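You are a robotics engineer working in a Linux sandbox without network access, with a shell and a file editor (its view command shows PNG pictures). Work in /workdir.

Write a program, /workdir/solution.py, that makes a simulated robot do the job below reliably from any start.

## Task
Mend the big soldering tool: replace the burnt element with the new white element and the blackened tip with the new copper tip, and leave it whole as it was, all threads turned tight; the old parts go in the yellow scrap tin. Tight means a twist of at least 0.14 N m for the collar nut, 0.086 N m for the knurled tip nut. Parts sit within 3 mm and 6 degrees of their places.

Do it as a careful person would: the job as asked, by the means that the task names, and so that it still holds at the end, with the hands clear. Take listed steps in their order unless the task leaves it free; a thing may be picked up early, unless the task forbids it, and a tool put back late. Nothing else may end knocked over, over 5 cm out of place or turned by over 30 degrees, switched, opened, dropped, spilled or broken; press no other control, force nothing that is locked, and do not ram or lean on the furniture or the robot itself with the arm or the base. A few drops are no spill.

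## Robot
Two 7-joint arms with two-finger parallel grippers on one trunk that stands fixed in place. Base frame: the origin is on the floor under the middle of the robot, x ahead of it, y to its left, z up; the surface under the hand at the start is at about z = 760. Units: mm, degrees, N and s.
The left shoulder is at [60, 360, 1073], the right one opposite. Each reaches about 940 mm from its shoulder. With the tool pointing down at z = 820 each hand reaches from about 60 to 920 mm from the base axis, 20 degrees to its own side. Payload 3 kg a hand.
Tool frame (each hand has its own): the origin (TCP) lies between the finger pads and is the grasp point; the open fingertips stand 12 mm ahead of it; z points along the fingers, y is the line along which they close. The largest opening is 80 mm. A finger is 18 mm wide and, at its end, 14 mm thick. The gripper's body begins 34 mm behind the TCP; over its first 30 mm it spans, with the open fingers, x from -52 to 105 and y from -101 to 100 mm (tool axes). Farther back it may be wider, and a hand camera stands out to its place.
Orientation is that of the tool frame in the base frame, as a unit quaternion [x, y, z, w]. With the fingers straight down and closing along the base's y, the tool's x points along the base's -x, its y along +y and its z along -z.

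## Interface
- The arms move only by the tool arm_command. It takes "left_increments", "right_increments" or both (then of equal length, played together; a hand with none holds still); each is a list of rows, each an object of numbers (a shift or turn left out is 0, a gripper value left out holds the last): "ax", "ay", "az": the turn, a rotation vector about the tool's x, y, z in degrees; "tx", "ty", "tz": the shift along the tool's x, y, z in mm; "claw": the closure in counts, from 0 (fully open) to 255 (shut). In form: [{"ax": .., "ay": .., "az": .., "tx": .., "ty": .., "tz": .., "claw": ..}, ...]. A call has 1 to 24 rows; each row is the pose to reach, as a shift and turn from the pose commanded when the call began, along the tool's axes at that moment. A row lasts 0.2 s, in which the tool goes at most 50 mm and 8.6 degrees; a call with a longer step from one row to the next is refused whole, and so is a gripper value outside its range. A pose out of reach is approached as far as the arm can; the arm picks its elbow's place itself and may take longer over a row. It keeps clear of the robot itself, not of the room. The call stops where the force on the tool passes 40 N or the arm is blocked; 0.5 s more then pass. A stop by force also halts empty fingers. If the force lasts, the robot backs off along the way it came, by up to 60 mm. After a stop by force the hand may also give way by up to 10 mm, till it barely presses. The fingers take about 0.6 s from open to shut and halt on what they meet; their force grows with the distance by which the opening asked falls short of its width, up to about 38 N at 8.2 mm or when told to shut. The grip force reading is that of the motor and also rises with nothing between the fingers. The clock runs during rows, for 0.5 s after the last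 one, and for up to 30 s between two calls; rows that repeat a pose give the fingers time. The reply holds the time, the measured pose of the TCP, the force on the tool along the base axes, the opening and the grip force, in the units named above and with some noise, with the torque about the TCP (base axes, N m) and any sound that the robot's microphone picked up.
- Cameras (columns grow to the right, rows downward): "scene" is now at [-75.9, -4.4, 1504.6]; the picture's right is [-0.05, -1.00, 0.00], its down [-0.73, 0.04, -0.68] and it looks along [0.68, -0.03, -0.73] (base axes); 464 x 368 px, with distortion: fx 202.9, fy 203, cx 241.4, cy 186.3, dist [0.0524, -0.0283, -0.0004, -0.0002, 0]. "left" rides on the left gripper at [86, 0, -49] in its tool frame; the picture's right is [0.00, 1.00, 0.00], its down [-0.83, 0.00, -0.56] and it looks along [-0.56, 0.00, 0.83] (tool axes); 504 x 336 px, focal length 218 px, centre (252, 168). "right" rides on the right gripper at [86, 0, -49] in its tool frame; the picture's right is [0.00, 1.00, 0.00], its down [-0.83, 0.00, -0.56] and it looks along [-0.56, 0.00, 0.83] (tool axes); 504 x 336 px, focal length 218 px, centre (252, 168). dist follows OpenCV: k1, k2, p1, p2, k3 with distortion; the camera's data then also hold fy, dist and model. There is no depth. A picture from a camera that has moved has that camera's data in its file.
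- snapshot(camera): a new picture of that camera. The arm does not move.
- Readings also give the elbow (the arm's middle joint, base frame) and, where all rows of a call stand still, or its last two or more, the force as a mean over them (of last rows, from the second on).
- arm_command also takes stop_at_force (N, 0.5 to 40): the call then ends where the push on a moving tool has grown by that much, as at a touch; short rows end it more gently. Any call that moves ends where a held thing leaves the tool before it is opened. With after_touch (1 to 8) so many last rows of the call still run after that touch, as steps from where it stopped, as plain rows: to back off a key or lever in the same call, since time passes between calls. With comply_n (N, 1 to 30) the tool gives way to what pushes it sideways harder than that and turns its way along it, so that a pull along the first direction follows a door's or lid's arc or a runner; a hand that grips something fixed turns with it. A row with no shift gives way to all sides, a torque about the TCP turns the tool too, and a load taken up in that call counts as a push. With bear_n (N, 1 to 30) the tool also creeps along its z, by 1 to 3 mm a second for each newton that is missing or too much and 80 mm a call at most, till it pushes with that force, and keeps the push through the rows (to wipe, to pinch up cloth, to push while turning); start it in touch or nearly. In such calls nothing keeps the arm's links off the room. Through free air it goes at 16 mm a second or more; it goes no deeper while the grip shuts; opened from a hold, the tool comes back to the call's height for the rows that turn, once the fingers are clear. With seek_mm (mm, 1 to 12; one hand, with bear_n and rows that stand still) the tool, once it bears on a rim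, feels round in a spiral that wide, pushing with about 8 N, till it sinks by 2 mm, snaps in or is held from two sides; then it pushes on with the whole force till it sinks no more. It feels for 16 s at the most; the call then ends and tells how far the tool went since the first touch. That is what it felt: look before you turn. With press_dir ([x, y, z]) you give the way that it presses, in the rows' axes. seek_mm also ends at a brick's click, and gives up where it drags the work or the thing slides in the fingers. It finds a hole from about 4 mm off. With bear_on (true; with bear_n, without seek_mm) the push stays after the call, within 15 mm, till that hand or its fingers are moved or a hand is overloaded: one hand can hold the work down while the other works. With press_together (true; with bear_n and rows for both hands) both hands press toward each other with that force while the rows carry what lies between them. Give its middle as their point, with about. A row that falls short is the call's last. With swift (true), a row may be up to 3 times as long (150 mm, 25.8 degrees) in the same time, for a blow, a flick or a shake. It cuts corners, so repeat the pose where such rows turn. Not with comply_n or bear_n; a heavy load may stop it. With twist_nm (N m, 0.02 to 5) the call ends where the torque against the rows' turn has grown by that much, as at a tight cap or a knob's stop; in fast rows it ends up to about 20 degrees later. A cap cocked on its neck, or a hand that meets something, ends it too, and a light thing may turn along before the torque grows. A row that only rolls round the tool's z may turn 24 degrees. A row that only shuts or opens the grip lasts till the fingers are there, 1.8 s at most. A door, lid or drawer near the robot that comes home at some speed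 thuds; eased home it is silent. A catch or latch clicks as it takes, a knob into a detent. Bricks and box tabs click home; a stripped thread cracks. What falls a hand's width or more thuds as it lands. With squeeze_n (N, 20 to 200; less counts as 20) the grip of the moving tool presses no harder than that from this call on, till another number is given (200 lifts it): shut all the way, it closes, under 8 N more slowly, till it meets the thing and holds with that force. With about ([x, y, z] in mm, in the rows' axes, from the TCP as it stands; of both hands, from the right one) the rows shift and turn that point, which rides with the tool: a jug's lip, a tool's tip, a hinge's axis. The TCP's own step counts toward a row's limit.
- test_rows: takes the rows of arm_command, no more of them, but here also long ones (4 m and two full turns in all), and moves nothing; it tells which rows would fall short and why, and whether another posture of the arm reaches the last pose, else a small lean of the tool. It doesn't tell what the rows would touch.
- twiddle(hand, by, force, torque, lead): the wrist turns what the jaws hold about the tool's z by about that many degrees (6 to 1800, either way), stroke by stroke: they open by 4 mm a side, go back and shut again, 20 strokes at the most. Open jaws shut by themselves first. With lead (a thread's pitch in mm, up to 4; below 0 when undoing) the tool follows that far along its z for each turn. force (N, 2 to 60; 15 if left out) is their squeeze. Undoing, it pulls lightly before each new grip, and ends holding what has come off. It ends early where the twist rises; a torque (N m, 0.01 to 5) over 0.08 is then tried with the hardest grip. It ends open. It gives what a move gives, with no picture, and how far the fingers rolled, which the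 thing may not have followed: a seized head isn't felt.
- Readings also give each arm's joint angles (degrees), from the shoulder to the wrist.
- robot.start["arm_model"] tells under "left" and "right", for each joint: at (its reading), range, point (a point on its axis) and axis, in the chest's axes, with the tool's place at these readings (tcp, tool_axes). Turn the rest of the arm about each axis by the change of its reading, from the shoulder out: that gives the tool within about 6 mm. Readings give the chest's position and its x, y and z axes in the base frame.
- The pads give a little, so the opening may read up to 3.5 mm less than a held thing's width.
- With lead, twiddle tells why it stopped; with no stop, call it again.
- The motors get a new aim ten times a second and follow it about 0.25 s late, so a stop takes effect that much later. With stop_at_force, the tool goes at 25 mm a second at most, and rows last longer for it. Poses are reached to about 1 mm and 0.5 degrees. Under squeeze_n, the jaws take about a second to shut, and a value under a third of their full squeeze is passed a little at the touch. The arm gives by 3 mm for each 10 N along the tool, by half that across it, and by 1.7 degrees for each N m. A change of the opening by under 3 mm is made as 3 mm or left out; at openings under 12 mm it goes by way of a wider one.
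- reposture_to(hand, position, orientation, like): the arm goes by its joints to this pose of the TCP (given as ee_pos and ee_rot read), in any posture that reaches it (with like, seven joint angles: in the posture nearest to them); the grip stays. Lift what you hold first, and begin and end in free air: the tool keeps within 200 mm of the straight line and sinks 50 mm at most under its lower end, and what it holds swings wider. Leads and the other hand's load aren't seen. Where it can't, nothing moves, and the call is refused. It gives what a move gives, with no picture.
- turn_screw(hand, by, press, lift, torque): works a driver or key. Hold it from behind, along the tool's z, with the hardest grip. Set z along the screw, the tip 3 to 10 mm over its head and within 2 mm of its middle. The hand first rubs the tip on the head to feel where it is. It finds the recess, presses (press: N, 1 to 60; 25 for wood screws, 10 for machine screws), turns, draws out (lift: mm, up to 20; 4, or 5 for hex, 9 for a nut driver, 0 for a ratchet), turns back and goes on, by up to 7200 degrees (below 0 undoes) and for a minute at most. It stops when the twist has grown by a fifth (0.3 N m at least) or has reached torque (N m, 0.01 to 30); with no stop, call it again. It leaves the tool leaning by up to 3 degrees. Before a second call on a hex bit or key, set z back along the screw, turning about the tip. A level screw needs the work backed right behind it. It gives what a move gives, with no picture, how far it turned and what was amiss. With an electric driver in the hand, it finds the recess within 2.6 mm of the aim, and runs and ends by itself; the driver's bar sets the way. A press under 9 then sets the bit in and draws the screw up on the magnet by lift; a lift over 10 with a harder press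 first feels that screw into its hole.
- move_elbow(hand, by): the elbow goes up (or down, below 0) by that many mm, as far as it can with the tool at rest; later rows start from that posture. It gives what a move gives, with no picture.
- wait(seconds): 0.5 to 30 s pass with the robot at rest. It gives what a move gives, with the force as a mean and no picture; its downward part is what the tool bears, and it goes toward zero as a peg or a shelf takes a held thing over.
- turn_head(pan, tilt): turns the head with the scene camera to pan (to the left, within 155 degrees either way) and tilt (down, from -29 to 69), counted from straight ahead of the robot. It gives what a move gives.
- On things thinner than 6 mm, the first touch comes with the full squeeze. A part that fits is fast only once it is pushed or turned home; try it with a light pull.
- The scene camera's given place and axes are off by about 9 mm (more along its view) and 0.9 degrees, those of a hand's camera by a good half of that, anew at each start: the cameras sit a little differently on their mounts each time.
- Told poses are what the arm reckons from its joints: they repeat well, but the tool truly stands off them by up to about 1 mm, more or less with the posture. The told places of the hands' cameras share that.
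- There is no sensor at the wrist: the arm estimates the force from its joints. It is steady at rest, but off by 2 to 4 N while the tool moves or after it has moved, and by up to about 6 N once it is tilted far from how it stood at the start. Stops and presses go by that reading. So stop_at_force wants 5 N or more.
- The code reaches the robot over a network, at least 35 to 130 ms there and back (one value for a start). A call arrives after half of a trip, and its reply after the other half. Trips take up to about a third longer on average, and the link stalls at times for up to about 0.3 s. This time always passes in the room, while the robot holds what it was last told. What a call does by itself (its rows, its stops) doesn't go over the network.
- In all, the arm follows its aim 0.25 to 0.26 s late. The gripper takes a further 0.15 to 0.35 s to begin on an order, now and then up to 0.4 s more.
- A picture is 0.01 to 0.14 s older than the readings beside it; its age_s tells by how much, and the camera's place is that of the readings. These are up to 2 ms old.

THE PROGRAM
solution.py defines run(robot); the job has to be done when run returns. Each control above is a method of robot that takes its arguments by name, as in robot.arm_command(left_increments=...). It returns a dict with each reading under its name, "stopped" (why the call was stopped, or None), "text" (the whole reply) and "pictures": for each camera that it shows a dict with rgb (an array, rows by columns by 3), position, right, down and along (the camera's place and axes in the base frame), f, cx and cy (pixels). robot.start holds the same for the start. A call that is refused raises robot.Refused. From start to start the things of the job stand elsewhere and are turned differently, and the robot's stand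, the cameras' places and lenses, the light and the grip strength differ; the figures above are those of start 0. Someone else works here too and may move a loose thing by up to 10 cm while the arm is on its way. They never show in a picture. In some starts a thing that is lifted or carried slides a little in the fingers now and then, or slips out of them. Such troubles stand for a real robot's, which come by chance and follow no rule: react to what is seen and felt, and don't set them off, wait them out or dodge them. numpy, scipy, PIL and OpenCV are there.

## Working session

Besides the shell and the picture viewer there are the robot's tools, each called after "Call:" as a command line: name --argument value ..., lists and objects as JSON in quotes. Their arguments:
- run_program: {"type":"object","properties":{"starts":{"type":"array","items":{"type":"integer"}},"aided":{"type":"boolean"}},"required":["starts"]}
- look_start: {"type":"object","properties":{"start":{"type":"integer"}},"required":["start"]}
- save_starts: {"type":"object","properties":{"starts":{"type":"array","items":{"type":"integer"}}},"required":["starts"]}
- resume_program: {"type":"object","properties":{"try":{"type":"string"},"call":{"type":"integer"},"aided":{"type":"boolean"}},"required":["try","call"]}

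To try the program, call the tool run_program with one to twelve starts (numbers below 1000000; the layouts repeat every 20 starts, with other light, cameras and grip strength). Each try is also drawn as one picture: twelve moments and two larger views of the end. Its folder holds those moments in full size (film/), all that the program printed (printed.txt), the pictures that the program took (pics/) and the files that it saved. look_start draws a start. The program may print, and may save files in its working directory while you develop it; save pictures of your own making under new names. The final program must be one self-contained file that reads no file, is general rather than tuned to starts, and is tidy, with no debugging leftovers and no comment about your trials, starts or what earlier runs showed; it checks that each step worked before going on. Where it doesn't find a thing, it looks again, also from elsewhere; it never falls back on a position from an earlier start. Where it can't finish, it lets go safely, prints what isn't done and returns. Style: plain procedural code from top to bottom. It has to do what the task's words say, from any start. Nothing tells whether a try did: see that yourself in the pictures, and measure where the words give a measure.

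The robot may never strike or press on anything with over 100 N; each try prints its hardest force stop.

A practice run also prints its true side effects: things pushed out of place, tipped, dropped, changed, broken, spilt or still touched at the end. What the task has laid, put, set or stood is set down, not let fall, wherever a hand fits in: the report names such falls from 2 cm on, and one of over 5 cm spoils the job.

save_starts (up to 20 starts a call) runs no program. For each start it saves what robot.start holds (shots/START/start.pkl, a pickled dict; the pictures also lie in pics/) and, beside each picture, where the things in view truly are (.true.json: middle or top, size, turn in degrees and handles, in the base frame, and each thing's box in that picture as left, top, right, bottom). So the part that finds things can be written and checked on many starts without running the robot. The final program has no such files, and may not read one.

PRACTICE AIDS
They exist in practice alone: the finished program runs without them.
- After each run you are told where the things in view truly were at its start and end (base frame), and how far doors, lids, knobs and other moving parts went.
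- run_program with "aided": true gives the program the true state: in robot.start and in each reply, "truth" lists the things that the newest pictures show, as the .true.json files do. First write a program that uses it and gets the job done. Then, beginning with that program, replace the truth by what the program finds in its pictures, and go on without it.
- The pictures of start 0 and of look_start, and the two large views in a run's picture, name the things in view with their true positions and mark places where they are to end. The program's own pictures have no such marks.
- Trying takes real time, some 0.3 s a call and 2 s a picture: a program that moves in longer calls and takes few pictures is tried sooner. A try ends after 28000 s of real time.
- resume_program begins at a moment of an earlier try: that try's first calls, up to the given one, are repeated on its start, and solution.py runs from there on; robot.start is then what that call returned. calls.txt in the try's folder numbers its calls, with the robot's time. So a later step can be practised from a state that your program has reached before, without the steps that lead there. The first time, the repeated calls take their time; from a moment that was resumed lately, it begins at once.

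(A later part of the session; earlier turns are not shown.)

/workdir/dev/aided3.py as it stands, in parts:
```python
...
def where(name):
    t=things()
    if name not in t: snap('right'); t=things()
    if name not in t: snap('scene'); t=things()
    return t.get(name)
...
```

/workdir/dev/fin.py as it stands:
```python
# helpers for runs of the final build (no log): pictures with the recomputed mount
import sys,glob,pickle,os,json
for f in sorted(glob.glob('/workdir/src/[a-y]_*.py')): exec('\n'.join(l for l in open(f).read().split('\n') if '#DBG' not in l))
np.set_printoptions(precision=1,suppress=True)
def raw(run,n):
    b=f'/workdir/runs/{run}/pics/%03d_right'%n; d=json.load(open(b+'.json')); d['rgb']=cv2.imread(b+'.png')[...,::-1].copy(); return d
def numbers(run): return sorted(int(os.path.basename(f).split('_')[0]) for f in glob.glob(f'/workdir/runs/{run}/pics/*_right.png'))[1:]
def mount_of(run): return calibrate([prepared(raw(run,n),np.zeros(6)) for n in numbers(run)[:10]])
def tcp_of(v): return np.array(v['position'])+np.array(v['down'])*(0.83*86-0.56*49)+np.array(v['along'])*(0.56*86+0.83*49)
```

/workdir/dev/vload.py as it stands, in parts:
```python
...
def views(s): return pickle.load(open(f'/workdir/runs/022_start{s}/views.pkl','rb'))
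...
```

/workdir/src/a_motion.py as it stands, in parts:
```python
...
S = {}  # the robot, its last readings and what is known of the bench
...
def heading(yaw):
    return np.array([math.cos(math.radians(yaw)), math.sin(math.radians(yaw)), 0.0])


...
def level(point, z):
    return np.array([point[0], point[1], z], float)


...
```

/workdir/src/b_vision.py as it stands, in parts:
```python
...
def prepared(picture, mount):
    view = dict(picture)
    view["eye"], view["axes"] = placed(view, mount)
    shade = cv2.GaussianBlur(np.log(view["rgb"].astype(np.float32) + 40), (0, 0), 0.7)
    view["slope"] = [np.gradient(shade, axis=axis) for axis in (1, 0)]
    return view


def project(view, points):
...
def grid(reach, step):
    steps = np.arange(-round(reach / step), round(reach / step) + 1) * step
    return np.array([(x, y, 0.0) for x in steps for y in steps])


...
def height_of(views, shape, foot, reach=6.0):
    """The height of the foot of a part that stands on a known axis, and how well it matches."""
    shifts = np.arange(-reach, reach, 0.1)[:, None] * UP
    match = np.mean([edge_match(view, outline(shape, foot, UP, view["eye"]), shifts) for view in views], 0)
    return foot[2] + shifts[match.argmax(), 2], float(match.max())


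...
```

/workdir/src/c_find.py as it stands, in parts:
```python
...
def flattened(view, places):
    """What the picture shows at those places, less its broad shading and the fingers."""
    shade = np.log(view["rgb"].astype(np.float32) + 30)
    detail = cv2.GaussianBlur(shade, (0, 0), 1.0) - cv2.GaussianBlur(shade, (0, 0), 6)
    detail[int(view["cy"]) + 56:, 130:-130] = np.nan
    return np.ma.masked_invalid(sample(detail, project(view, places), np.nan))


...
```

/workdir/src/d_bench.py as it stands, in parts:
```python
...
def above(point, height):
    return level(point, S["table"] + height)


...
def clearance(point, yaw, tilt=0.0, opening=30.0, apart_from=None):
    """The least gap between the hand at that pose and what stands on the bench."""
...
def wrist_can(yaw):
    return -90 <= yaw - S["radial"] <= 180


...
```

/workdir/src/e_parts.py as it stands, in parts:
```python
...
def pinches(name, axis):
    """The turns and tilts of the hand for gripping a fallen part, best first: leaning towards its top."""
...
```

Call:
resume_program --try "055_start262" --call 262 --aided true

```text
start 262: the program ran to its end; ended at 453 s after 17 calls; force stops 0; side effects: bi barrel is still touched; picture: runs/056_start262/film.png
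truly, at the start (base frame, mm): steel barrel middle [450.0, -50.0, 907.0], turned -90.0 degrees; vented heat shield middle [450.0, -50.0, 894.0], turned -90.0 degrees; copper tip middle [480.0, 90.0, 790.0], turned 90.0 degrees; tip sleeve middle [450.0, -50.0, 949.0], turned -90.0 degrees; white element middle [480.0, 50.0, 793.0], turned 90.0 degrees; collar nut middle [450.0, -50.0, 867.0], turned -90.0 degrees; knurled tip nut middle [450.0, -50.0, 936.0], turned -90.0 degrees; blackened tip middle [450.0, -50.0, 951.0], turned -90.0 degrees; scrap top [409.0, 143.0, 764.0], turned -96.0 degrees; dispenser cold tap lever middle [651.0, 225.0, 1021.0], turned to -0.0 degrees (shut 0.0, open 25.0); dispenser hot tap lever middle [651.0, 335.0, 1021.0], turned to -0.0 degrees (shut 0.0, open 25.0); soldering tool leaflet middle [654.0, -77.0, 888.0], turned -90.0 degrees; white water dispenser middle [768.0, 280.0, 1056.0], turned 90.0 degrees; yellow scrap tin middle [409.0, 143.0, 771.0], turned -96.0 degrees
truly, at the end (base frame, mm): ceramic spacer middle [450.0, -51.0, 868.0], turned -70.0 degrees; steel barrel middle [450.0, -51.0, 945.0], turned -73.0 degrees; vented heat shield middle [449.0, -51.0, 932.0], turned -65.0 degrees; copper tip middle [480.0, 90.0, 790.0], turned 90.0 degrees; tip sleeve middle [463.0, -180.0, 769.0], turned -61.0 degrees; white element middle [480.0, 50.0, 793.0], turned 90.0 degrees; collar nut middle [450.0, -51.0, 905.0], turned 174.0 degrees; knurled tip nut middle [465.0, -231.0, 768.0], turned 90.0 degrees; blackened tip middle [403.0, 158.0, 769.0], turned 148.0 degrees; scrap top [409.0, 143.0, 764.0], turned -96.0 degrees; soldering tool leaflet middle [654.0, -77.0, 888.0], turned -90.0 degrees; yellow scrap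 tin middle [409.0, 143.0, 771.0], turned -96.0 degrees; dispenser hot tap lever middle [651.0, 335.0, 1021.0], turned to -0.0 degrees (shut 0.0, open 25.0); dispenser cold tap lever middle [651.0, 225.0, 1021.0], turned to -0.0 degrees (shut 0.0, open 25.0); white water dispenser middle [768.0, 280.0, 1056.0], turned 90.0 degrees
truly, parts that move: dispenser cold tap lever turns from 0 (shut) to 25 (open) degrees: -0 at the start, -0 to -0 on the way, -0 at the end; dispenser hot tap lever turns from 0 (shut) to 25 (open) degrees: -0 at the start, -0 to -0 on the way, -0 at the end
```

```bash
cd /workdir; grep -E "SEEN|heard" runs/056_start262/log.txt | cut -c1-150; ls runs/056_start262/pics | head -20; sed -n 1,30p dev/mont.py
```

```text
  # SEEN begin None [-1.   0.3 -2.1]
  # SEEN circle 1.5 None [-1.2  0.3 -0.6]
  # SEEN circle 3.0 None [-0.6  0.1 -1.6]
  # SEEN twist None [-0.2  1.4 -2. ]
  # SEEN long None [-0.6  0.8 -2.9]
  # SEEN rock None [-1.4 -0.7 -1.3]
  # SEEN plain None [-1.  -0.5 -2.5]
  # SEEN plain [860.0, 876.0] [-0.7  0.4 -1.3]
  # SEEN plain [860.0, 876.0] [-0.3 -1.  -2.2]
305_right.json
305_right.png
307_right.json
307_right.png
310_right.json
310_right.png
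312_right.json
312_right.png
314_right.json
314_right.png
316_right.json
316_right.png
318_right.json
318_right.png
320_right.json
320_right.png
322_right.json
322_right.png
import sys,cv2,numpy as np,os
# usage: mont.py out scale cols [crop=x0,y0,x1,y1] files...
out,scale,cols=sys.argv[1],float(sys.argv[2]),int(sys.argv[3])
fs=sys.argv[4:];crop=None
if fs[0].startswith('crop='): crop=list(map(int,fs[0][5:].split(',')));fs=fs[1:]
ims=[]
for f in fs:
    im=cv2.imread(f)
    if "rot" in os.environ: im=im[::-1,::-1]
    if crop: im=im[crop[1]:crop[3],crop[0]:crop[2]]
    im=cv2.resize(im,None,fx=scale,fy=scale,interpolation=cv2.INTER_CUBIC)
    cv2.putText(im,os.path.basename(f)[:-4],(3,14),0,0.5,(0,0,255),1)
    ims.append(im)
h=max(i.shape[0] for i in ims);w=max(i.shape[1] for i in ims)
ims=[cv2.copyMakeBorder(i,0,h-i.shape[0],0,w-i.shape[1],0) for i in ims]
while len(ims)%cols: ims.append(ims[0]*0)
cv2.imwrite(out,np.vstack([np.hstack(ims[i:i+cols]) for i in range(0,len(ims),cols)]))
```

```bash
cd /workdir; rot=1 python3 dev/mont.py /tmp/m.png 2.2 3 crop=172,30,332,230 runs/056_start262/pics/{305,307,310,314,318,322}_right.png 2>&1 | tail -1; ls runs/056_start262/pics/*png
```

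```text
runs/056_start262/pics/305_right.png
runs/056_start262/pics/307_right.png
runs/056_start262/pics/310_right.png
runs/056_start262/pics/312_right.png
runs/056_start262/pics/314_right.png
runs/056_start262/pics/316_right.png
runs/056_start262/pics/318_right.png
runs/056_start262/pics/320_right.png
runs/056_start262/pics/322_right.png
```

View /tmp/m.png

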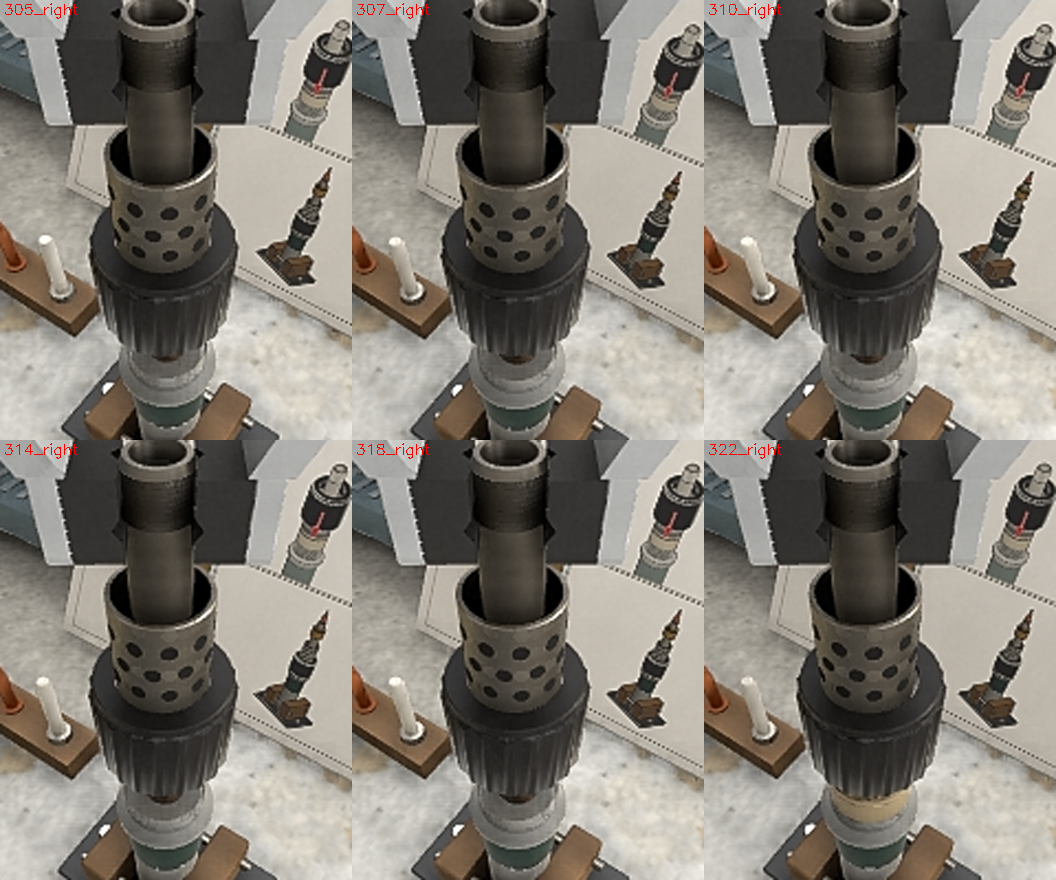

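```bash
cd /workdir; sed -n 1327,1352p runs/055_start293/log.txt | grep -E "snap|#" | cut -c1-140; cat dev/v31.py | head -40; cat dev/lib.py
```

```text
  # SEARCH sleeve [465.3 -97.6 758.7] 0.37
  # CHANGES 448,-204:0.129 466,-98:0.067
906 snap right look<look_all_round<search
908 snap right look<look_all_round<search
910 snap right look<look_all_round<search
912 snap right look<look_all_round<search
  # INSPECT sleeve [465.3 -97.6] h98 up 0.55 0.49 [465.4 -98.1 777.1] 0/90; true [465. -99. 760.] yaw -27 tilt 180
920 snap right look<measure<find_again
  # HIGH sleeve [ 0.   0.8 -1.1] 0.45 870.1650950401784 59.73113395909048 -10.268866040909522
923 snap right look<measure<find_again
  # CLOSE sleeve [465.  -97.7 759.6] [-0.2  0.4 -0.1] 0.53 true [-0.  -1.3  0.4] yaw -27 tilt 180
from fin import *
import time
# state of 053_start265 when the spacer lay
S.update(table=760.,axis=np.array([530,-35,851.]),ahead=-45.,leaflet=110.,lean=.73,radial=bearing(np.array([530,-35,0])-RIGHT_SHOULDER),tin=np.array([523,73,760.]),awkward=[],holding=None)
S['tin yaw']=6;S['rack side']=1;S['usual yaw']=-10;S['built in']={'new element'}
S['places']={'barrel':np.array([382,-113,760.]),'sleeve':np.array([450,-137,760.]),'tip nut':np.array([415,-173,760.]),'new tip':np.array([651,42,760.])}
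e=np.array([622,14,760.]);S['rack']=[e+k*(S['places']['new tip']-e) for k in range(4)]
S['held foot']=np.zeros(3);S['grip']=(16,0)
def uv(p): d=p-S['axis']; return '%.0f,%.0f'%(d@heading(-45),-d@heading(45))
for tilt,sign in ((-48,1),(-48,-1),(0,1),(0,-1),(32,1),(32,-1)):
    S['yaw']=0; t=time.time(); P=landings('spacer',sign*heading(0),tilt); o=[]
    for p in P:
        if room_for('spacer',*p,4): o.append('%s y%.0f n%d'%(uv(p[0]),p[1],sum(room_for('spacer',p[0],*w,10) for w in pinches('spacer',sign*heading(p[1]))[:12])))
    print(tilt,sign,'%.1fs'%(time.time()-t),len(o),o[:5])
print([ (uv(f),free_yaw('spacer',f,LEANING_GRIP),free_yaw('spacer',f,(17,0))) for f in free_spots(False)])
import sys,re,os,time
sys.path.insert(0,'/workdir/dev')
from vload import views as calviews,STARTS,mont,runpic,pickle,glob,json
for _f in sorted(glob.glob('/workdir/src/[a-c]_*.py')): exec(open(_f).read())
np.set_printoptions(precision=2,suppress=True,linewidth=200)
def runviews(run):
    "hand pictures of an aided run with the truth at that time"
    T={};out=[];pend=None
    for l in open(f'/workdir/runs/{run}/log.txt'):
        if l.startswith('      T '):
            for m in re.finditer(r'(\S+):(-?\d+),(-?\d+),(-?\d+)-(-?\d+)/(-?\d+)/(-?\d+)',l): T[m[1]]=tuple(map(int,m.groups()[1:]))
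            if pend is not None: pend['truth']=dict(T)
            pend=None
        elif ' snap right' in l: pend=dict(truth=dict(T),last=last); out.append(pend)
        elif re.match(r'\d+ \S+ p ',l): last=l.strip(); pend=None
    ns=sorted(int(os.path.basename(f)[:3]) for f in glob.glob(f'/workdir/runs/{run}/pics/*_right.png'))[1:]
    return [dict(runpic(run,n),n=n,**o) for n,o in zip(ns,out)]
def draw(view,shape,foot,axis=UP,k=5,half=45,col=(255,0,0)):
    pts,_=outline(shape,foot,axis,view['eye']); q=project(view,pts); c=np.round((q.min(0)+q.max(0))/2).astype(int)
    im=cv2.copyMakeBorder(view['rgb'],200,200,200,200,0)[c[1]+200-half:c[1]+200+half,c[0]+200-half:c[0]+200+half]
    im=cv2.resize(im,None,fx=k,fy=k,interpolation=cv2.INTER_CUBIC)
    for p in q: cv2.circle(im,tuple(np.round((p-c+half+.5)*k-.5).astype(int).tolist()),1,col,-1)
    return im[::-1,::-1].copy()
```

```bash
cd /workdir; cat > dev/v32.py <<'EOF'
from lib import *
import pickle
def load(run):
    out=[]; f=open(f'/workdir/runs/{run}/views.pk','rb')
    while 1:
        try: p=pickle.load(f)
        except Exception: break
        out.append(p)
    return out
def prep(p):
    p=dict(p); p['rgb']=cv2.imdecode(p['png'],1); return prepared(p,p['S']['mount'])
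def crop(v,c,half=22,k=6):
    q=np.round(project(v,c[None])[0]).astype(int)
    im=cv2.copyMakeBorder(v['rgb'],200,200,200,200,0)[q[1]+200-half:q[1]+200+half,q[0]+200-half:q[0]+200+half]
    return cv2.resize(im,None,fx=k,fy=k,interpolation=cv2.INTER_CUBIC)[::-1,::-1,::-1]
if __name__=='__main__':
    P=load('055_start293'); by={p['n']:p for p in P}
    rows=[]
    rows.append(np.hstack([crop(prep(by[n]),np.array([465,-98,769.]),26,5) for n in (906,908,920,923)]))
    ups=[p for p in P if 'measure' in p['who'] and p['n']<906 and p['truth'].get('tip sleeve',{}).get('tilt',9)==0][-2:]
    rows.append(np.hstack([crop(prep(p),np.array([484.6,-170.8,769.]),26,5) for p in ups*2]))
    cv2.imwrite('/tmp/m.png',np.vstack(rows))
EOF
cd dev; python3 v32.py
```

```text
(no output)
```

View /tmp/m.png

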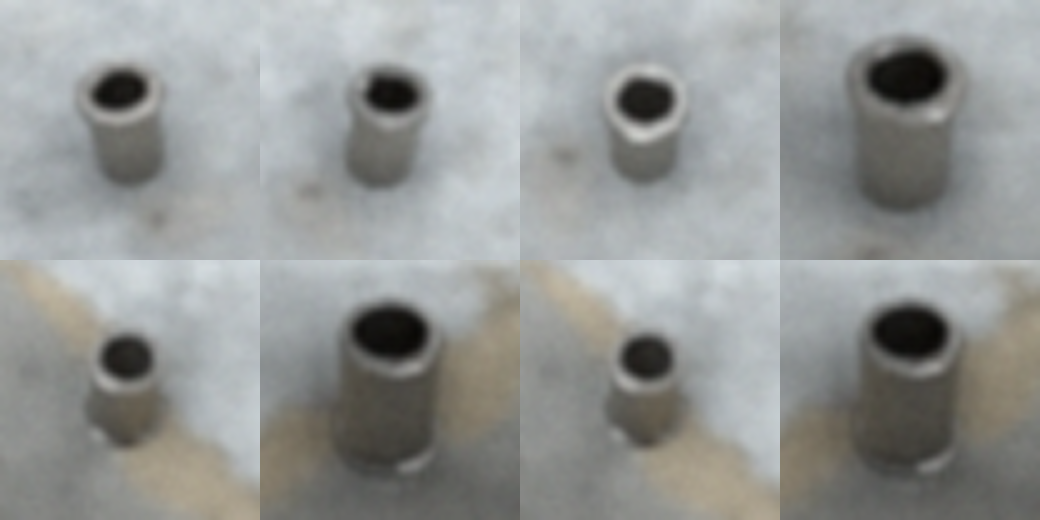

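```bash
cd /workdir; for f in runs/04[0-9]*/log.txt runs/05*/log.txt; do grep -B3 "# HELD sleeve grip" $f | grep "jaws<take" | sed 's/.* w \([0-9.]*\) g \([0-9.]*\).*/\1/' ; done | sort -n | uniq -c | awk '{printf "%s:%s ", $2, $1}'; echo; grep -B3 "# HELD sleeve grip" runs/055_start293/log.txt | grep "jaws<take" | cut -c1-170; for n in "tip nut" spacer barrel "old tip" "new tip" "old element" "new element" head; do echo -n "$n: "; for f in runs/04[1-9]*/log.txt runs/05*/log.txt; do grep -B3 "# HELD $n grip" $f | grep "jaws<take" | sed 's/.* w \([0-9.]*\) g \([0-9.]*\).*/\1/' ; done | sort -n | sed -n '1p;$p' | tr '\n' ' '; echo; done
```

```text
10.1:3 10.2:4 10.3:13 10.4:30 10.5:28 10.6:29 10.7:10 10.8:20 10.9:2 11.0:8 11.1:6 11.2:1 11.9:1 
130 jaws<take<transfer p 565.8,-70,955.9 y-10 t0 e -0.2,-0.3,0.2 er 0.1,0.1,-0.2 F 0.2,1.6,0.3 M -0.13,-0.08,0.21 w 10.7 g 25.1 J 16,14,15,118,-5,48,43
929 jaws<take<transfer p 465.3,-96.9,776 y-10 t0 e 0.3,0.8,0.3 er -0,-0.2,-0.3 F 0.8,-0.8,2 M 0.12,0.11,0 w 11.9 g 25.0 J 29,24,3,139,-5,16,47
tip nut: 19.4 20.5 
spacer: 27.5 29.0 
barrel: 12.4 13.7 
old tip: 7.4 8.4 
new tip: 7.4 8.5 
old element: 8.0 8.5 
new element: 8.0 8.5 
head: 19.4 20.6 
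```

```bash
cd /workdir; for r in 280 283 288; do echo == $r; grep -nE "STEP|TEST|FORCED|SEARCH|INSPECT|PINCH|STOOD|MAKE ROOM|CHANGES|STUCK|DROPPED|MISSED|GIVEUP|^GiveUp|out of reach|REAL" runs/055_start$r/log.txt | tail -14 | cut -c1-190; done
```

```text
== 280
1181:  # TEST tip nut
1207:  # PINCH tip nut 14.5 19.9 0.0 32.0 axis -180
1221:     | right hand out of reach, approached as far as the arm can: row 3 (row 3: joint 4, 6 at its end (1 is at the sh
1240:     | right hand out of reach, approached as far as the arm can: row 3 (row 3: joint 6, 7 at its end (1 is at the sh
1261:     | right hand out of reach, approached as far as the arm can: row 2 (row 2: joint 6, 7 at its end (1 is at the sh
1287:  # STOOD tip nut 15.4 16.0 [ 363.1 -214. ] -8 -48 true [-1.3 -0.9 -4.6] yaw 71 tilt 80
1294:  # TESTLAY tip nut None
1304:  # SEARCH tip nut [ 357.5 -226.   759.8] 0.33
1305:  # CHANGES 355,-223:0.146
1320:  # INSPECT tip nut [ 357.5 -226. ] h103 up -0.01 0.35 [ 349.5 -223.   770.5] -7/-0; true [ 357. -223.  760.] yaw 82 tilt 90
1338:  # PINCH tip nut 14.7 20.4 -7.5 20.0 axis 172
1344:     | right hand out of reach, approached as far as the arm can: row 2 (row 2: joint 6 at its end (1 is at the shoul
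1346:  # GIVEUP a move was stopped: out of reach
1348:     | right hand out of reach, approached as far as the arm can: row 1 (row 1: joint 6 at its end (1 is at the shoul
== 283
809:  # INSPECT spacer [ 495.9 -203.4] h91 up -0.10 -0.00 [ 508.7 -210.2  773.1] -128/-0; true [ 522. -111.  756.] yaw -159 tilt 90
824:  # INSPECT spacer [ 503.9 -217.4] h93 up -0.11 -0.04 [ 492.  -206.5  773. ] -4/-0; true [ 522. -111.  756.] yaw -159 tilt 90
839:  # INSPECT spacer [ 473.9 -225.4] h92 up -0.11 0.05 [ 467.3 -218.   774. ] 22/-0; true [ 522. -111.  756.] yaw -159 tilt 90
854:  # INSPECT spacer [ 495.9 -235.4] h93 up -0.07 -0.04 [ 496.6 -233.7  773.4] 71/-0; true [ 522. -111.  756.] yaw -159 tilt 90
868:  # SEARCH spacer [ 493.2 -222.9  759.9] 0.20
869:  # CHANGES 521,-273:0.190 715,4:0.169 555,-239:0.144 709,32:0.130 477,-207:0.111 495,-203:0.105 503,-217:0.102 473,-225:0.101 493,-237:0.091 467,-257:0.068 693,4:0.058 689,-311:0.042
881:  # INSPECT spacer [ 477.9 -207.4] h91 up -0.12 -0.04 [ 478.1 -200.3  773.5] -60/-0; true [ 522. -111.  756.] yaw -159 tilt 90
896:  # INSPECT spacer [ 467.9 -257.4] h92 up -0.18 -0.13 [ 478.1 -234.1  774.1] -128/-0; true [ 522. -111.  756.] yaw -159 tilt 90
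910:  # SEARCH spacer [ 476.4 -223.7  760. ] 0.16
911:  # CHANGES 498,-209:0.247 706,34:0.218 524,-273:0.195 738,54:0.151 710,2:0.144 474,-209:0.136 484,-233:0.135 464,-229:0.130 554,-241:0.124 486,-97:0.107 472,-111:0.096 728,110:0.084
926:  # INSPECT spacer [486.7 -97.8] h92 up -0.18 -0.09 [475.6 -96.5 773.8] 135/-0; true [ 522. -111.  756.] yaw -159 tilt 90
941:  # INSPECT spacer [ 472.7 -111.8] h93 up -0.17 -0.13 [450.8 -97.3 773.8] -41/-0; true [ 522. -111.  756.] yaw -159 tilt 90
956:  # INSPECT spacer [728.7 110.2] h94 up -0.15 -0.08 [723.4  85.3 773.5] 64/-0; true(old) [ 522. -111.  756.] yaw -159 tilt 90
973:  # GIVEUP the spacer is not to be found on the bench
== 288
628:  # TESTLAY spacer None
641:  # SEARCH spacer [ 356.3 -224.6  761.2] 0.17
642:  # CHANGES 472,-334:0.301 462,-278:0.141 386,-298:0.109 400,-330:0.108 402,-318:0.106 350,-224:0.052
654:  # INSPECT spacer [ 386.3 -298.9] h91 up -0.12 0.00 [ 378.3 -309.5  774.5] 0/-0; true [ 355. -225.  756.] yaw -121 tilt 90
666:  # INSPECT spacer [ 400.3 -330.9] h91 up -0.12 -0.05 [ 398.7 -328.9  775.1] 90/-0; true [ 355. -225.  756.] yaw -121 tilt 90
678:  # INSPECT spacer [ 350.3 -224.9] h91 up -0.11 0.36 [ 360.7 -228.7  774.8] 150/-0; true [ 355. -225.  756.] yaw -121 tilt 90
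696:  # PINCH spacer 12.8 31.0 162.0 0.0 axis -30
718:  # STOOD spacer 12.8 16.0 [ 508.9 -256.4] -1 0 true [-1.5  0.4 -4.8] yaw 78 tilt 90
722:  # TESTFLIP spacer None
737:  # SEARCH spacer [ 388.4 -314.6  760.3] 0.17
738:  # CHANGES 408,-300:0.240 462,-328:0.148 592,-188:0.069 510,-260:0.063 462,-278:0.055
750:  # INSPECT spacer [ 510.5 -260.4] h125 up -0.13 0.35 [ 500.3 -254.6  774.6] -11/-0; true [ 509. -256.  756.] yaw 78 tilt 90
752:  # MAKE ROOM spacer []
764:  # GIVEUP there is no room for the hand round the spacer
```

```bash
cd /workdir; cat src/c_find.py | sed -n 60,117p; grep -nE "STEP|TEST|SEARCH|CHANGES|STOOD|SURVEY" runs/055_start283/log.txt | tail -12 | cut -c1-260; grep -n "snap right look<look_all_round<search" runs/055_start283/log.txt | head -8
```

```text
def warmth(view, points):
    """How much redder than blue the picture is at those points."""
    red, _, blue = np.log(sample(view["rgb"].astype(np.float32), project(view, points[None]))[0] + 12).T
    return float(np.median(red - blue))


def spot_copper(views, around):
    """The place on the bench where most pictures show an upright copper-red rod."""
    feet = (grid(300, 2.0) + around).reshape(301, 301, 3)
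    votes = []
    for view in views:
        red, green, _ = np.moveaxis(np.log(view["rgb"].astype(np.float32) + 30), 2, 0)
        redness = cv2.GaussianBlur(red - green, (0, 0), 0.8)
        votes.append(np.min([sample(redness, project(view, feet + height * UP)) for height in (24, 32, 40)], 0))
    return feet.reshape(-1, 3)[np.mean(votes, 0).argmax()]


def flattened(view, places):
    """What the picture shows at those places, less its broad shading and the fingers."""
    shade = np.log(view["rgb"].astype(np.float32) + 30)
    detail = cv2.GaussianBlur(shade, (0, 0), 1.0) - cv2.GaussianBlur(shade, (0, 0), 6)
    detail[int(view["cy"]) + 56:, 130:-130] = np.nan
    return np.ma.masked_invalid(sample(detail, project(view, places), np.nan))


def spot_changes(before, now, around, reach):
    """The places on the free bench top where the pictures show something new, clearest first."""
    side = 2 * round(reach / 2) + 1
    places = (grid(reach, 2.0) + around).reshape(side, side, 3)
    old, new = (np.ma.stack([flattened(view, places) for view in views]) for views in (before, now))
    noise, change = (abs(flats - np.ma.median(old, axis=0)).mean(3) for flats in (old, new))
    noise = cv2.GaussianBlur(np.where(noise.count(0) >= 3, np.ma.median(noise, axis=0).filled(1), 1), (0, 0), 2.0)
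    quiet = (noise < 2.2 * np.percentile(noise, 10)).astype(np.uint8)
    top = cv2.dilate(cv2.erode(quiet, np.ones((9, 9))), np.ones((17, 17)))
    change = top * cv2.GaussianBlur(change.min(0).filled(0), (0, 0), 2.0)
    peaks = (change > 0.04) & (change == cv2.dilate(change, np.ones((11, 11))))
    log("CHANGES", *["%d,%d:%.3f" % (*p[:2], c) for p, c in sorted(zip(places[peaks], change[peaks]), key=lambda e: -e[1])[:12]])  #DBG
    return places[peaks][np.argsort(-change[peaks])]


def table_height(points):
    heights = np.sort(points[np.abs(points[:, 2] - TABLE_GUESS) < 80, 2])
    near = np.abs(heights[:, None] - heights) < 3
    return float(np.median(heights[near[near.sum(1).argmax()]]))


def leaning_plane(points, table):
    """The leaflet: a point of it and its normal, which points up and towards the work."""
    points = points[points[:, 2] > table + 15]
    corners = points[np.random.default_rng(0).integers(len(points), size=(3, 1500))]
    normals = np.cross(corners[1] - corners[0], corners[2] - corners[0])
    normals /= np.linalg.norm(normals, axis=1)[:, None] + 1e-9
    near = np.abs(normals @ points.T - (normals * corners[0]).sum(1)[:, None]) < 3
    leaning = (np.abs(normals[:, 2]) > 0.2) & (np.abs(normals[:, 2]) < 0.9)
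    sheet = points[near[(near.sum(1) * leaning).argmax()]]
    normal = np.linalg.svd(sheet - sheet.mean(0), full_matrices=False)[2][2]
    return sheet.mean(0), normal * np.sign(normal[2]), len(sheet)
647:  # SEARCH spacer [ 509.5 -120.6  759.2] 0.32
648:  # CHANGES 555,-239:0.130 481,-205:0.119 501,-211:0.104 511,-119:0.102 489,-231:0.100 521,-267:0.047
702:  # STOOD spacer 21.0 19.7 [ 517.8 -108.4] -69 32 true [-0.6 -0.3 -4.8] yaw -20 tilt 118
720:  # SEARCH spacer [ 524.4 -136.5  759.5] 0.31
721:  # CHANGES 494,-202:0.121 474,-226:0.110 478,-206:0.107 504,-218:0.103 524,-136:0.097
777:  # STOOD spacer 16.7 16.0 [ 516.9 -108.2] 111 -48 true [-0.9  0.4 -0.3] yaw 122 tilt 100
796:  # SEARCH spacer [ 485.3 -228.   760.8] 0.18
797:  # CHANGES 495,-203:0.119 503,-217:0.117 473,-225:0.111 495,-235:0.093
868:  # SEARCH spacer [ 493.2 -222.9  759.9] 0.20
869:  # CHANGES 521,-273:0.190 715,4:0.169 555,-239:0.144 709,32:0.130 477,-207:0.111 495,-203:0.105 503,-217:0.102 473,-225:0.101 493,-237:0.091 467,-257:0.068 693,4:0.058 689,-311:0.042
910:  # SEARCH spacer [ 476.4 -223.7  760. ] 0.16
911:  # CHANGES 498,-209:0.247 706,34:0.218 524,-273:0.195 738,54:0.151 710,2:0.144 474,-209:0.136 484,-233:0.135 464,-229:0.130 554,-241:0.124 486,-97:0.107 472,-111:0.096 728,110:0.084
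640:414 snap right look<look_all_round<search
642:416 snap right look<look_all_round<search
644:418 snap right look<look_all_round<search
646:420 snap right look<look_all_round<search
652:424 snap right look<look_all_round<search
654:426 snap right look<look_all_round<search
656:428 snap right look<look_all_round<search
658:430 snap right look<look_all_round<search
```

```bash
cd /workdir; grep -nE "STEP|TEST|SEARCH|STOOD|PINCH|INSPECT" runs/055_start283/log.txt | sed -n '/put back the spacer/,$p' | head -14 | cut -c1-200; sed -n 778,796p runs/055_start283/log.txt | grep snap; cat > dev/v33.py <<'EOF'
from v32 import *
P=load('055_start283'); by={p['n']:p for p in P}
ns=[int(a) for a in sys.argv[1:]]
cv2.imwrite('/tmp/m.png',np.vstack([np.hstack([prep(by[n])['rgb'][::-1,::-1,::-1] for n in ns[i:i+2]]) for i in (0,2)]))
EOF
cd dev; python3 v33.py $(sed -n 778,796p ../runs/055_start283/log.txt | grep snap | cut -d' ' -f1 | head -4)
```

```text
571:  # STEP put back the spacer
572:  # TEST spacer
600:  # PINCH spacer 15.2 28.4 -90.00000000000001 32.0 axis -180
621:  # STOOD spacer 34.8 16.9 [ 481.  -142.9] 37 -48 true [ 0.2  0.3 -5.4] yaw 123 tilt 79
627:  # TESTLAY spacer None
647:  # SEARCH spacer [ 509.5 -120.6  759.2] 0.32
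660:  # INSPECT spacer [ 509.5 -120.6] h126 up 0.07 0.46 [ 508.8 -121.   775.3] 0/90; true [ 508. -122.  760.] yaw 118 tilt 180
678:  # PINCH spacer 15.6 28.4 89.99999999999999 -30.0 axis 0
702:  # STOOD spacer 21.0 19.7 [ 517.8 -108.4] -69 32 true [-0.6 -0.3 -4.8] yaw -20 tilt 118
720:  # SEARCH spacer [ 524.4 -136.5  759.5] 0.31
733:  # INSPECT spacer [ 524.4 -136.5] h128 up 0.08 0.46 [ 524.4 -135.6  775.2] 0/90; true(old) [ 524. -137.  760.] yaw -54 tilt 180
753:  # PINCH spacer 15.5 28.1 -60.000000000000014 32.0 axis 0
777:  # STOOD spacer 16.7 16.0 [ 516.9 -108.2] 111 -48 true [-0.9  0.4 -0.3] yaw 122 tilt 100
796:  # SEARCH spacer [ 485.3 -228.   760.8] 0.18
520 snap right look<look_all_round<search
522 snap right look<look_all_round<search
524 snap right look<look_all_round<search
526 snap right look<look_all_round<search
```

View /tmp/m.png

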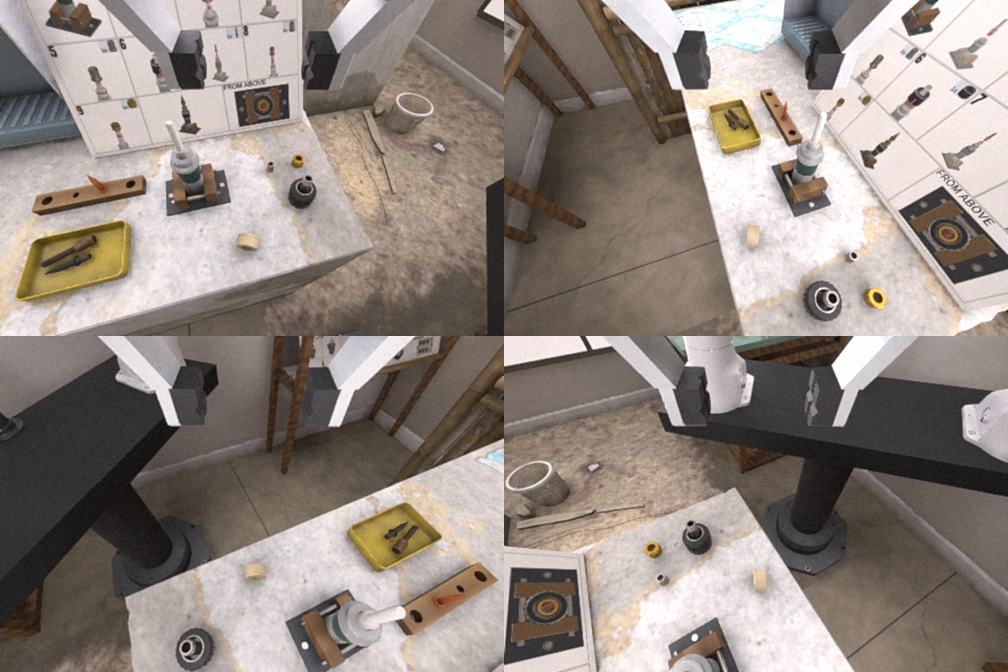

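```bash
cd /workdir/dev; cat > v34.py <<'EOF'
from v32 import *
import lib
def log(*a): print(*a)
lib.log=log
P=load('055_start283'); by={p['n']:p for p in P}
m=P[-1]['S']['mount']
def pr(p):
    p=dict(p); p['rgb']=cv2.imdecode(p['png'],1); return prepared(p,m)
before=[pr(p) for p in P if 'calibrate_over' in p['who'] or 'find_tool' in p['who'] and 'look_round' not in p['who'] and p['cam']=='right'][:10]
print(len(before), P[12]['who'], P[5]['who'])
now=[pr(by[n]) for n in (520,522,524,526)]
around=np.array([517,-108,by[520]['S']['table']]); reach=120
side = 2 * round(reach / 2) + 1
places = (grid(reach, 2.0) + around).reshape(side, side, 3)
old, new = (np.ma.stack([flattened(view, places) for view in views]) for views in (before, now))
noise, change = (abs(flats - np.ma.median(old, axis=0)).mean(3) for flats in (old, new))
noise = cv2.GaussianBlur(np.where(noise.count(0) >= 3, np.ma.median(noise, axis=0).filled(1), 1), (0, 0), 2.0)
quiet = (noise < 2.2 * np.percentile(noise, 10)).astype(np.uint8)
top = cv2.dilate(cv2.erode(quiet, np.ones((9, 9))), np.ones((17, 17)))
ch=cv2.GaussianBlur(change.min(0).filled(0), (0, 0), 2.0)
c=slice(55,70); print(top[c,c].min(), ch[c,c].max(), np.percentile(ch[top>0],[50,75,90]))
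cv2.imwrite('/tmp/m.png',cv2.resize(np.hstack([top*255.,np.clip(ch*3000,0,255)]),None,fx=3,fy=3))
EOF
python3 v34.py
```

```text
10 look<look_round_tool<find_tool look<calibrate_over<find_tool
1 0.03977604784179924 [0.   0.01 0.02][ WARN:0@0.523] global loadsave.cpp:1063 imwrite_ Unsupported depth image for selected encoder is fallbacked to CV_8U.
```

```bash
cd /workdir; sed -n 1321,1352p runs/055_start280/log.txt | cut -c1-190 | sed 's/ e [-0-9.,]* er [-0-9.,]*//; s/ M [-0-9.,]*//'; sed -n 1208,1226p runs/055_start280/log.txt | cut -c1-190 | sed 's/ e [-0-9.,]* er [-0-9.,]*//; s/ M [-0-9.,]*//'
```

```text
832 rest<straighten_arm<pinch p 358.2,-225.8,1158.9 y257 t0 F -0.8,2.6,0.9 w 36.0 g 0.1 J 82,-60,-39,142,-33,92,-198
833 rest<straighten_arm<pinch p 411.3,-336.8,1193.8 y110 t0 F 0.7,1.6,-0.3 w 36.0 g 0.1 J 39,-43,-25,135,-17,85,-89
834 rest<straighten_arm<pinch p 450.2,-419.4,1219.8 y0 t0 F -1,1.9,-1 w 36.0 g 0.0 J 11,-31,-15,126,-8,84,-1
835 straighten_arm<pinch<stand_up p 449.8,-418.9,1219.9 y0 t0 F -0.3,2.1,-1.2 w 36.0 g 0.2 J -1,-30,-6,126,-3,83,-6 reposture=1
836 jaws<pinch<stand_up p 449.8,-419,1220 y-0 t0 F -0.3,1.9,-1.1 w 36.0 g 0.0 J -1,-30,-6,126,-3,83,-6
837 <genexpr><lean_in<pinch p 356.2,-223.5,1035 y-8 t0 F -0.1,0.3,-0.4 w 36.0 g 0.1 J 8,-40,16,160,12,60,22
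838 <genexpr><lean_in<pinch p 356.9,-224,964.2 y-8 t20 F -0.9,1.1,2.5 w 36.0 g 0.2 J -13,-55,59,173,55,39,3
839 <genexpr><lean_in<pinch p 356.8,-223.4,830.6 y-8 t20 F -0.4,-0.4,0 w 36.0 g 0.0 J -85,-9,131,174,39,-15,15
840 settle<pinch<stand_up p 356.5,-223.4,810.6 y-8 t20 F -0.8,0.7,-0.4 w 36.0 g 0.1 J -114,-12,157,174,32,-21,20
841 settle<pinch<stand_up p 355.5,-224,810.6 y-8 t20 F -0.9,0.6,-0.4 w 36.0 g 0.0 J -114,-12,157,174,32,-21,20
842 touch_down<pinch<stand_up p 355.6,-224,786.5 y-8 t20 F -0.5,2.5,0.2 w 36.0 g 0.1 J -108,-22,145,173,6,-25,42 stop_at_force=5
843 touch_down<pinch<stand_up p 355.4,-223.9,774.5 y-8 t20 F -0.4,2.7,0.8 w 36.0 g 0.0 J -109,-26,145,172,1,-27,47 stop_at_force=5
     | stopped in row 11 (right hand): the force on the tool changed by as much as was asked; the commanded pose now 
844 touch_down<pinch<stand_up p 355.3,-223.7,774.5 y-8 t20 F -0.4,3.2,0.7 w 36.0 g 0.0 J -109,-26,145,172,1,-27,47 stop_at_force=5
     | stopped in row 2 (right hand): the force on the tool changed by as much as was asked; the commanded pose now l
845 jaws<pinch<stand_up p 355.4,-223.7,774.5 y-8 t20 F -0.4,3.4,0.8 w 20.4 g 26.1 J -108,-26,145,172,1,-27,47
      T knurled:356,-224,760-781/82/89
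  # PINCH tip nut 14.7 20.4 -7.5 20.0 axis 172
846 stand_up<_lay<transfer p 355.1,-224.1,814.1 y-8 t20 F 0.3,0.7,1 w 20.4 g 25.5 J -112,-11,156,174,34,-20,18
      T knurled:356,-225,799-820/82/89
847 rise<stand_up<_lay p 354.6,-224.4,889.7 y-8 t20 F -1.3,1.5,-0.2 w 20.4 g 25.9 J -96,1,143,156,127,-21,-76
      T knurled:355,-226,875-896/82/89
848 rise<stand_up<_lay p 355.2,-223.8,942.5 y-8 t0 F -1.5,0.3,-0.8 w 20.4 g 26.3 J -106,5,142,144,157,-33,-118
     | right hand out of reach, approached as far as the arm can: row 2 (row 2: joint 6 at its end (1 is at the shoul
      T knurled:355,-225,926-949/82/97
  # GIVEUP a move was stopped: out of reach
849 rise<let_go<run p 355.6,-224.2,943.4 y-8 t0 F -1.4,0.6,0.2 w 20.4 g 26.2 J -115,5,150,144,159,-33,-120
     | right hand out of reach, approached as far as the arm can: row 1 (row 1: joint 6 at its end (1 is at the shoul
      T knurled:355,-225,927-950/82/97
850 let_go<run p 355.4,-224.2,919.1 y-8 t13 F -2.1,2.2,1.8 w 20.4 g 26.0 J -103,2,138,145,159,-29,-120 stop_at_force=6
      T knurled:355,-225,903-925/82/97
851 let_go<run p 355,-224.6,893.9 y-8 t13 F -1.1,0.8,1.4 w 20.4 g 25.9 J -104,-3,137,145,164,-24,-124 stop_at_force=6
767 stand_up<_lay<transfer p 449.1,-279.3,812.5 y0 t32 F 0.1,2.4,-0.2 w 19.9 g 26.1 J -74,-51,113,154,137,27,-78
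      T knurled:449,-280,798-815/39/0
768 rise<stand_up<_lay p 449,-278.9,889.8 y0 t32 F -0.3,0.1,-0.3 w 19.9 g 26.6 J -61,-36,96,157,119,15,-72
      T knurled:449,-280,875-892/39/0
769 rise<stand_up<_lay p 448.6,-280,1035.3 y0 t0 F 1.3,2.6,-0.4 w 19.9 g 25.9 J -48,-42,55,147,37,66,-18
      T knurled:445,-280,1015-1045/44/32
770 <genexpr><lean_in<stand_up p 395.2,-212.2,1034.9 y150 t0 F -0.5,1,-0.6 w 19.9 g 25.8 J -8,-35,31,153,20,59,-142
      T knurled:398,-215,1014-1044/-166/32
771 <genexpr><lean_in<stand_up p 387.8,-201.6,1034.4 y172 t0 F -0.7,2.3,-0.7 w 19.9 g 25.5 J -4,-34,29,154,18,58,-161
      T knurled:391,-203,1014-1044/-143/33
772 <genexpr><lean_in<stand_up p 387.7,-202.4,964.4 y172 t-48 F -1.7,-0.4,-0.6 w 19.9 g 25.5 J -21,-36,86,173,72,-11,-176
      T knurled:394,-204,948-980/-109/81
773 <genexpr><lean_in<stand_up p 388.6,-200.2,887.1 y172 t-48 F -0.3,0.6,0.6 w 19.9 g 26.0 J -62,-28,123,174,46,-33,-149
     | right hand out of reach, approached as far as the arm can: row 3 (row 3: joint 4, 6 at its end (1 is at the sh
      T knurled:395,-202,871-902/-109/81
774 rise<lean_in<stand_up p 388.3,-200.9,1035.3 y172 t0 F -0.4,3.2,-0.1 w 19.9 g 26.0 J -28,-47,50,152,37,67,-176
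      T knurled:392,-202,1015-1045/-144/33
775 rest<straighten_arm<lean_in p 388.2,-201.3,1160.4 y172 t0 F -0.1,1.7,-0.7 w 19.9 g 26.1 J -28,-50,40,137,29,85,-174
      T knurled:392,-202,1140-1170/-144/33
```

```bash
cd /workdir/dev; sed -n 750,764p ../runs/055_start288/log.txt | cut -c1-150 | sed 's/ e [-0-9.,]* er [-0-9.,]*//; s/ M [-0-9.,]*//'; cat fin.py | head -20; cat > v35.py <<'EOF'
from fin import *
import pickle
f=open('/workdir/runs/055_start288/views.pk','rb')
while 1:
    try: p=pickle.load(f)
    except Exception: break
S.update(p['S'])
print({k:v for k,v in S.items() if k in ('axis','ahead','leaflet','lean','places','built in','radial','tin','rack side')})
axis=heading(-11); point=above(np.array([500.3,-254.6,0])+10*axis,16)
o=[(round(y),t,round(clearance(point,y,t,43.4,'spacer'))) for y,t in pinches('spacer',axis) if wrist_can(y)]
print(sorted(o,key=lambda e:-e[2])[:12])
EOF
python3 v35.py
```

```text
  # INSPECT spacer [ 510.5 -260.4] h125 up -0.13 0.35 [ 500.3 -254.6  774.6] -11/-0; true [ 509. -256.  756.] yaw 78 tilt 90
494 jaws<pinch<stand_up p 509.3,-260.4,1035.8 y203 t0 F 2.3,-1,1.2 w 43.0 g 0.1 J -4,-13,16,138,4,54,-
  # MAKE ROOM spacer []
Traceback (most recent call last):
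  File "solution.py", line 1662, in transfer
    try: _transfer0(name, deliver, loosen)
         ~~~~~~~~~~^^^^^^^^^^^^^^^^^^^^^^^
  File "solution.py", line 1308, in transfer
    make_room(name)
    ~~~~~~~~~^^^^^^
  File "solution.py", line 1282, in make_room
    raise GiveUp(f"there is no room for the hand round the {name}")
<run_path>.GiveUp: there is no room for the hand round the spacer

  # GIVEUP there is no room for the hand round the spacer
# helpers for runs of the final build (no log): pictures with the recomputed mount
import sys,glob,pickle,os,json
for f in sorted(glob.glob('/workdir/src/[a-y]_*.py')): exec('\n'.join(l for l in open(f).read().split('\n') if '#DBG' not in l))
np.set_printoptions(precision=1,suppress=True)
def raw(run,n):
    b=f'/workdir/runs/{run}/pics/%03d_right'%n; d=json.load(open(b+'.json')); d['rgb']=cv2.imread(b+'.png')[...,::-1].copy(); return d
def numbers(run): return sorted(int(os.path.basename(f).split('_')[0]) for f in glob.glob(f'/workdir/runs/{run}/pics/*_right.png'))[1:]
def mount_of(run): return calibrate([prepared(raw(run,n),np.zeros(6)) for n in numbers(run)[:10]])
def tcp_of(v): return np.array(v['position'])+np.array(v['down'])*(0.83*86-0.56*49)+np.array(v['along'])*(0.56*86+0.83*49)
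{'places': {'new tip': array([479.3,  -9.7, 761.1]), 'tip nut': array([ 462.8, -329.2,  760.9]), 'sleeve': array([ 463.1, -279.6,  760.9]), 'barrel': array([ 399.1, -309.6,  760.9]), 'spacer': array([ 510.5, -256.4,  760.9])}, 'built in': {'new element'}, 'radial': 28.34989450139696, 'axis': array([ 448.8, -149.9,  851.2]), 'ahead': -0.18264980891879606, 'leaflet': np.float64(106.77726069670405), 'lean': np.float64(0.578370477053789), 'rack side': np.float64(1.0), 'tin': array([420.8,  62.1, 760.9])}
[(-11, 0, 15), (-23, 0, 6), (1, 0, 2), (157, -30, -1), (14, 0, -4), (-11, 20, -5), (1, -30, -6), (1, -30, -6), (-23, 20, -6), (-23, 32, -6), (194, -30, -6), (54, 32, -6)]
```

```bash
cd /workdir/dev; cat > v36.py <<'EOF'
from v32 import *
for run in ['055_start293','055_start265','055_start281','055_start291','052_start240','052_start248','052_start251','051_start221','051_start222','051_start223','051_start225','044_start128','044_start141','044_start160','044_start163','044_start164']:
    try: P=[p for p in load(run) if 'look_round_tool<tighten_nut' in p['who']][-3:]
    except Exception as e: print(run,e); continue
    if not P: continue
    V=[prep(p) for p in P]; s=P[0]['S']; foot=level(s['axis'],s['table']+185)
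    print(run,['%.1f %.2f'%(h-foot[2],m) for h,m in [height_of(V,sh,foot,3) for sh in ([(5.6,0),(5.6,13),(4.3,13)],[(5.6,9),(5.6,13),(4.3,13)],[(5.6,0),(5.6,13)],[(5.6,0),(5.6,13),(4.1,13),(4.1,15),(0.5,35)])]])
EOF
python3 v36.py; for f in ../runs/04[1-9]*/log.txt ../runs/05*/log.txt; do grep -B3 "# HELD sleeve grip" $f | grep "jaws<take" | sed 's/.* w \([0-9.]*\) g \([0-9.]*\).*/\1/' | awk 'NR==1{a=$1} NR>1{printf "%.1f\n", $1-a}'; done | sort -n | uniq -c | awk '{printf "%s:%s ", $2, $1}'
```

```text
055_start293 ['0.1 0.02', '2.9 -0.04', '0.1 0.04', '-0.4 0.15']
055_start265 ['0.0 0.15', '-0.2 0.11', '0.3 0.16', '-0.3 0.28']
055_start281 ['0.7 0.21', '0.9 0.18', '1.6 0.20', '0.5 0.29']
055_start291 ['-0.1 0.25', '-0.2 0.19', '0.0 0.26', '-0.6 0.33']
052_start240 ['1.0 0.20', '1.0 0.11', '1.0 0.21', '0.3 0.30']
052_start248 ['0.1 0.22', '-0.1 0.14', '1.3 0.23', '-0.5 0.30']
052_start251 ['0.4 0.15', '0.5 0.11', '0.4 0.15', '-1.2 0.25']
051_start221 ['0.2 0.19', '0.1 0.14', '0.0 0.21', '0.0 0.30']
051_start222 ['0.2 0.16', '0.3 0.11', '0.2 0.16', '-0.5 0.25']
051_start223 ['-0.1 0.27', '-0.2 0.22', '0.0 0.29', '-0.4 0.34']
051_start225 ['-0.6 0.20', '-0.6 0.15', '-0.7 0.24', '-0.7 0.31']
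044_start128 ['-0.1 0.23', '-0.1 0.15', '0.4 0.23', '-0.8 0.35']
044_start141 ['0.9 0.23', '0.9 0.16', '0.9 0.23', '0.1 0.30']
044_start160 ['0.6 0.20', '-0.1 0.14', '0.0 0.21', '0.0 0.29']
044_start163 ['0.6 0.18', '0.7 0.14', '0.7 0.18', '-0.9 0.26']
044_start164 ['-0.4 0.21', '-0.2 0.14', '-1.1 0.23', '-1.1 0.32']
-0.4:1 -0.3:5 -0.2:1 -0.1:1 0.0:40 0.2:1 0.3:4 0.4:7 0.5:1 0.6:1 0.7:1 1.2:1 
```

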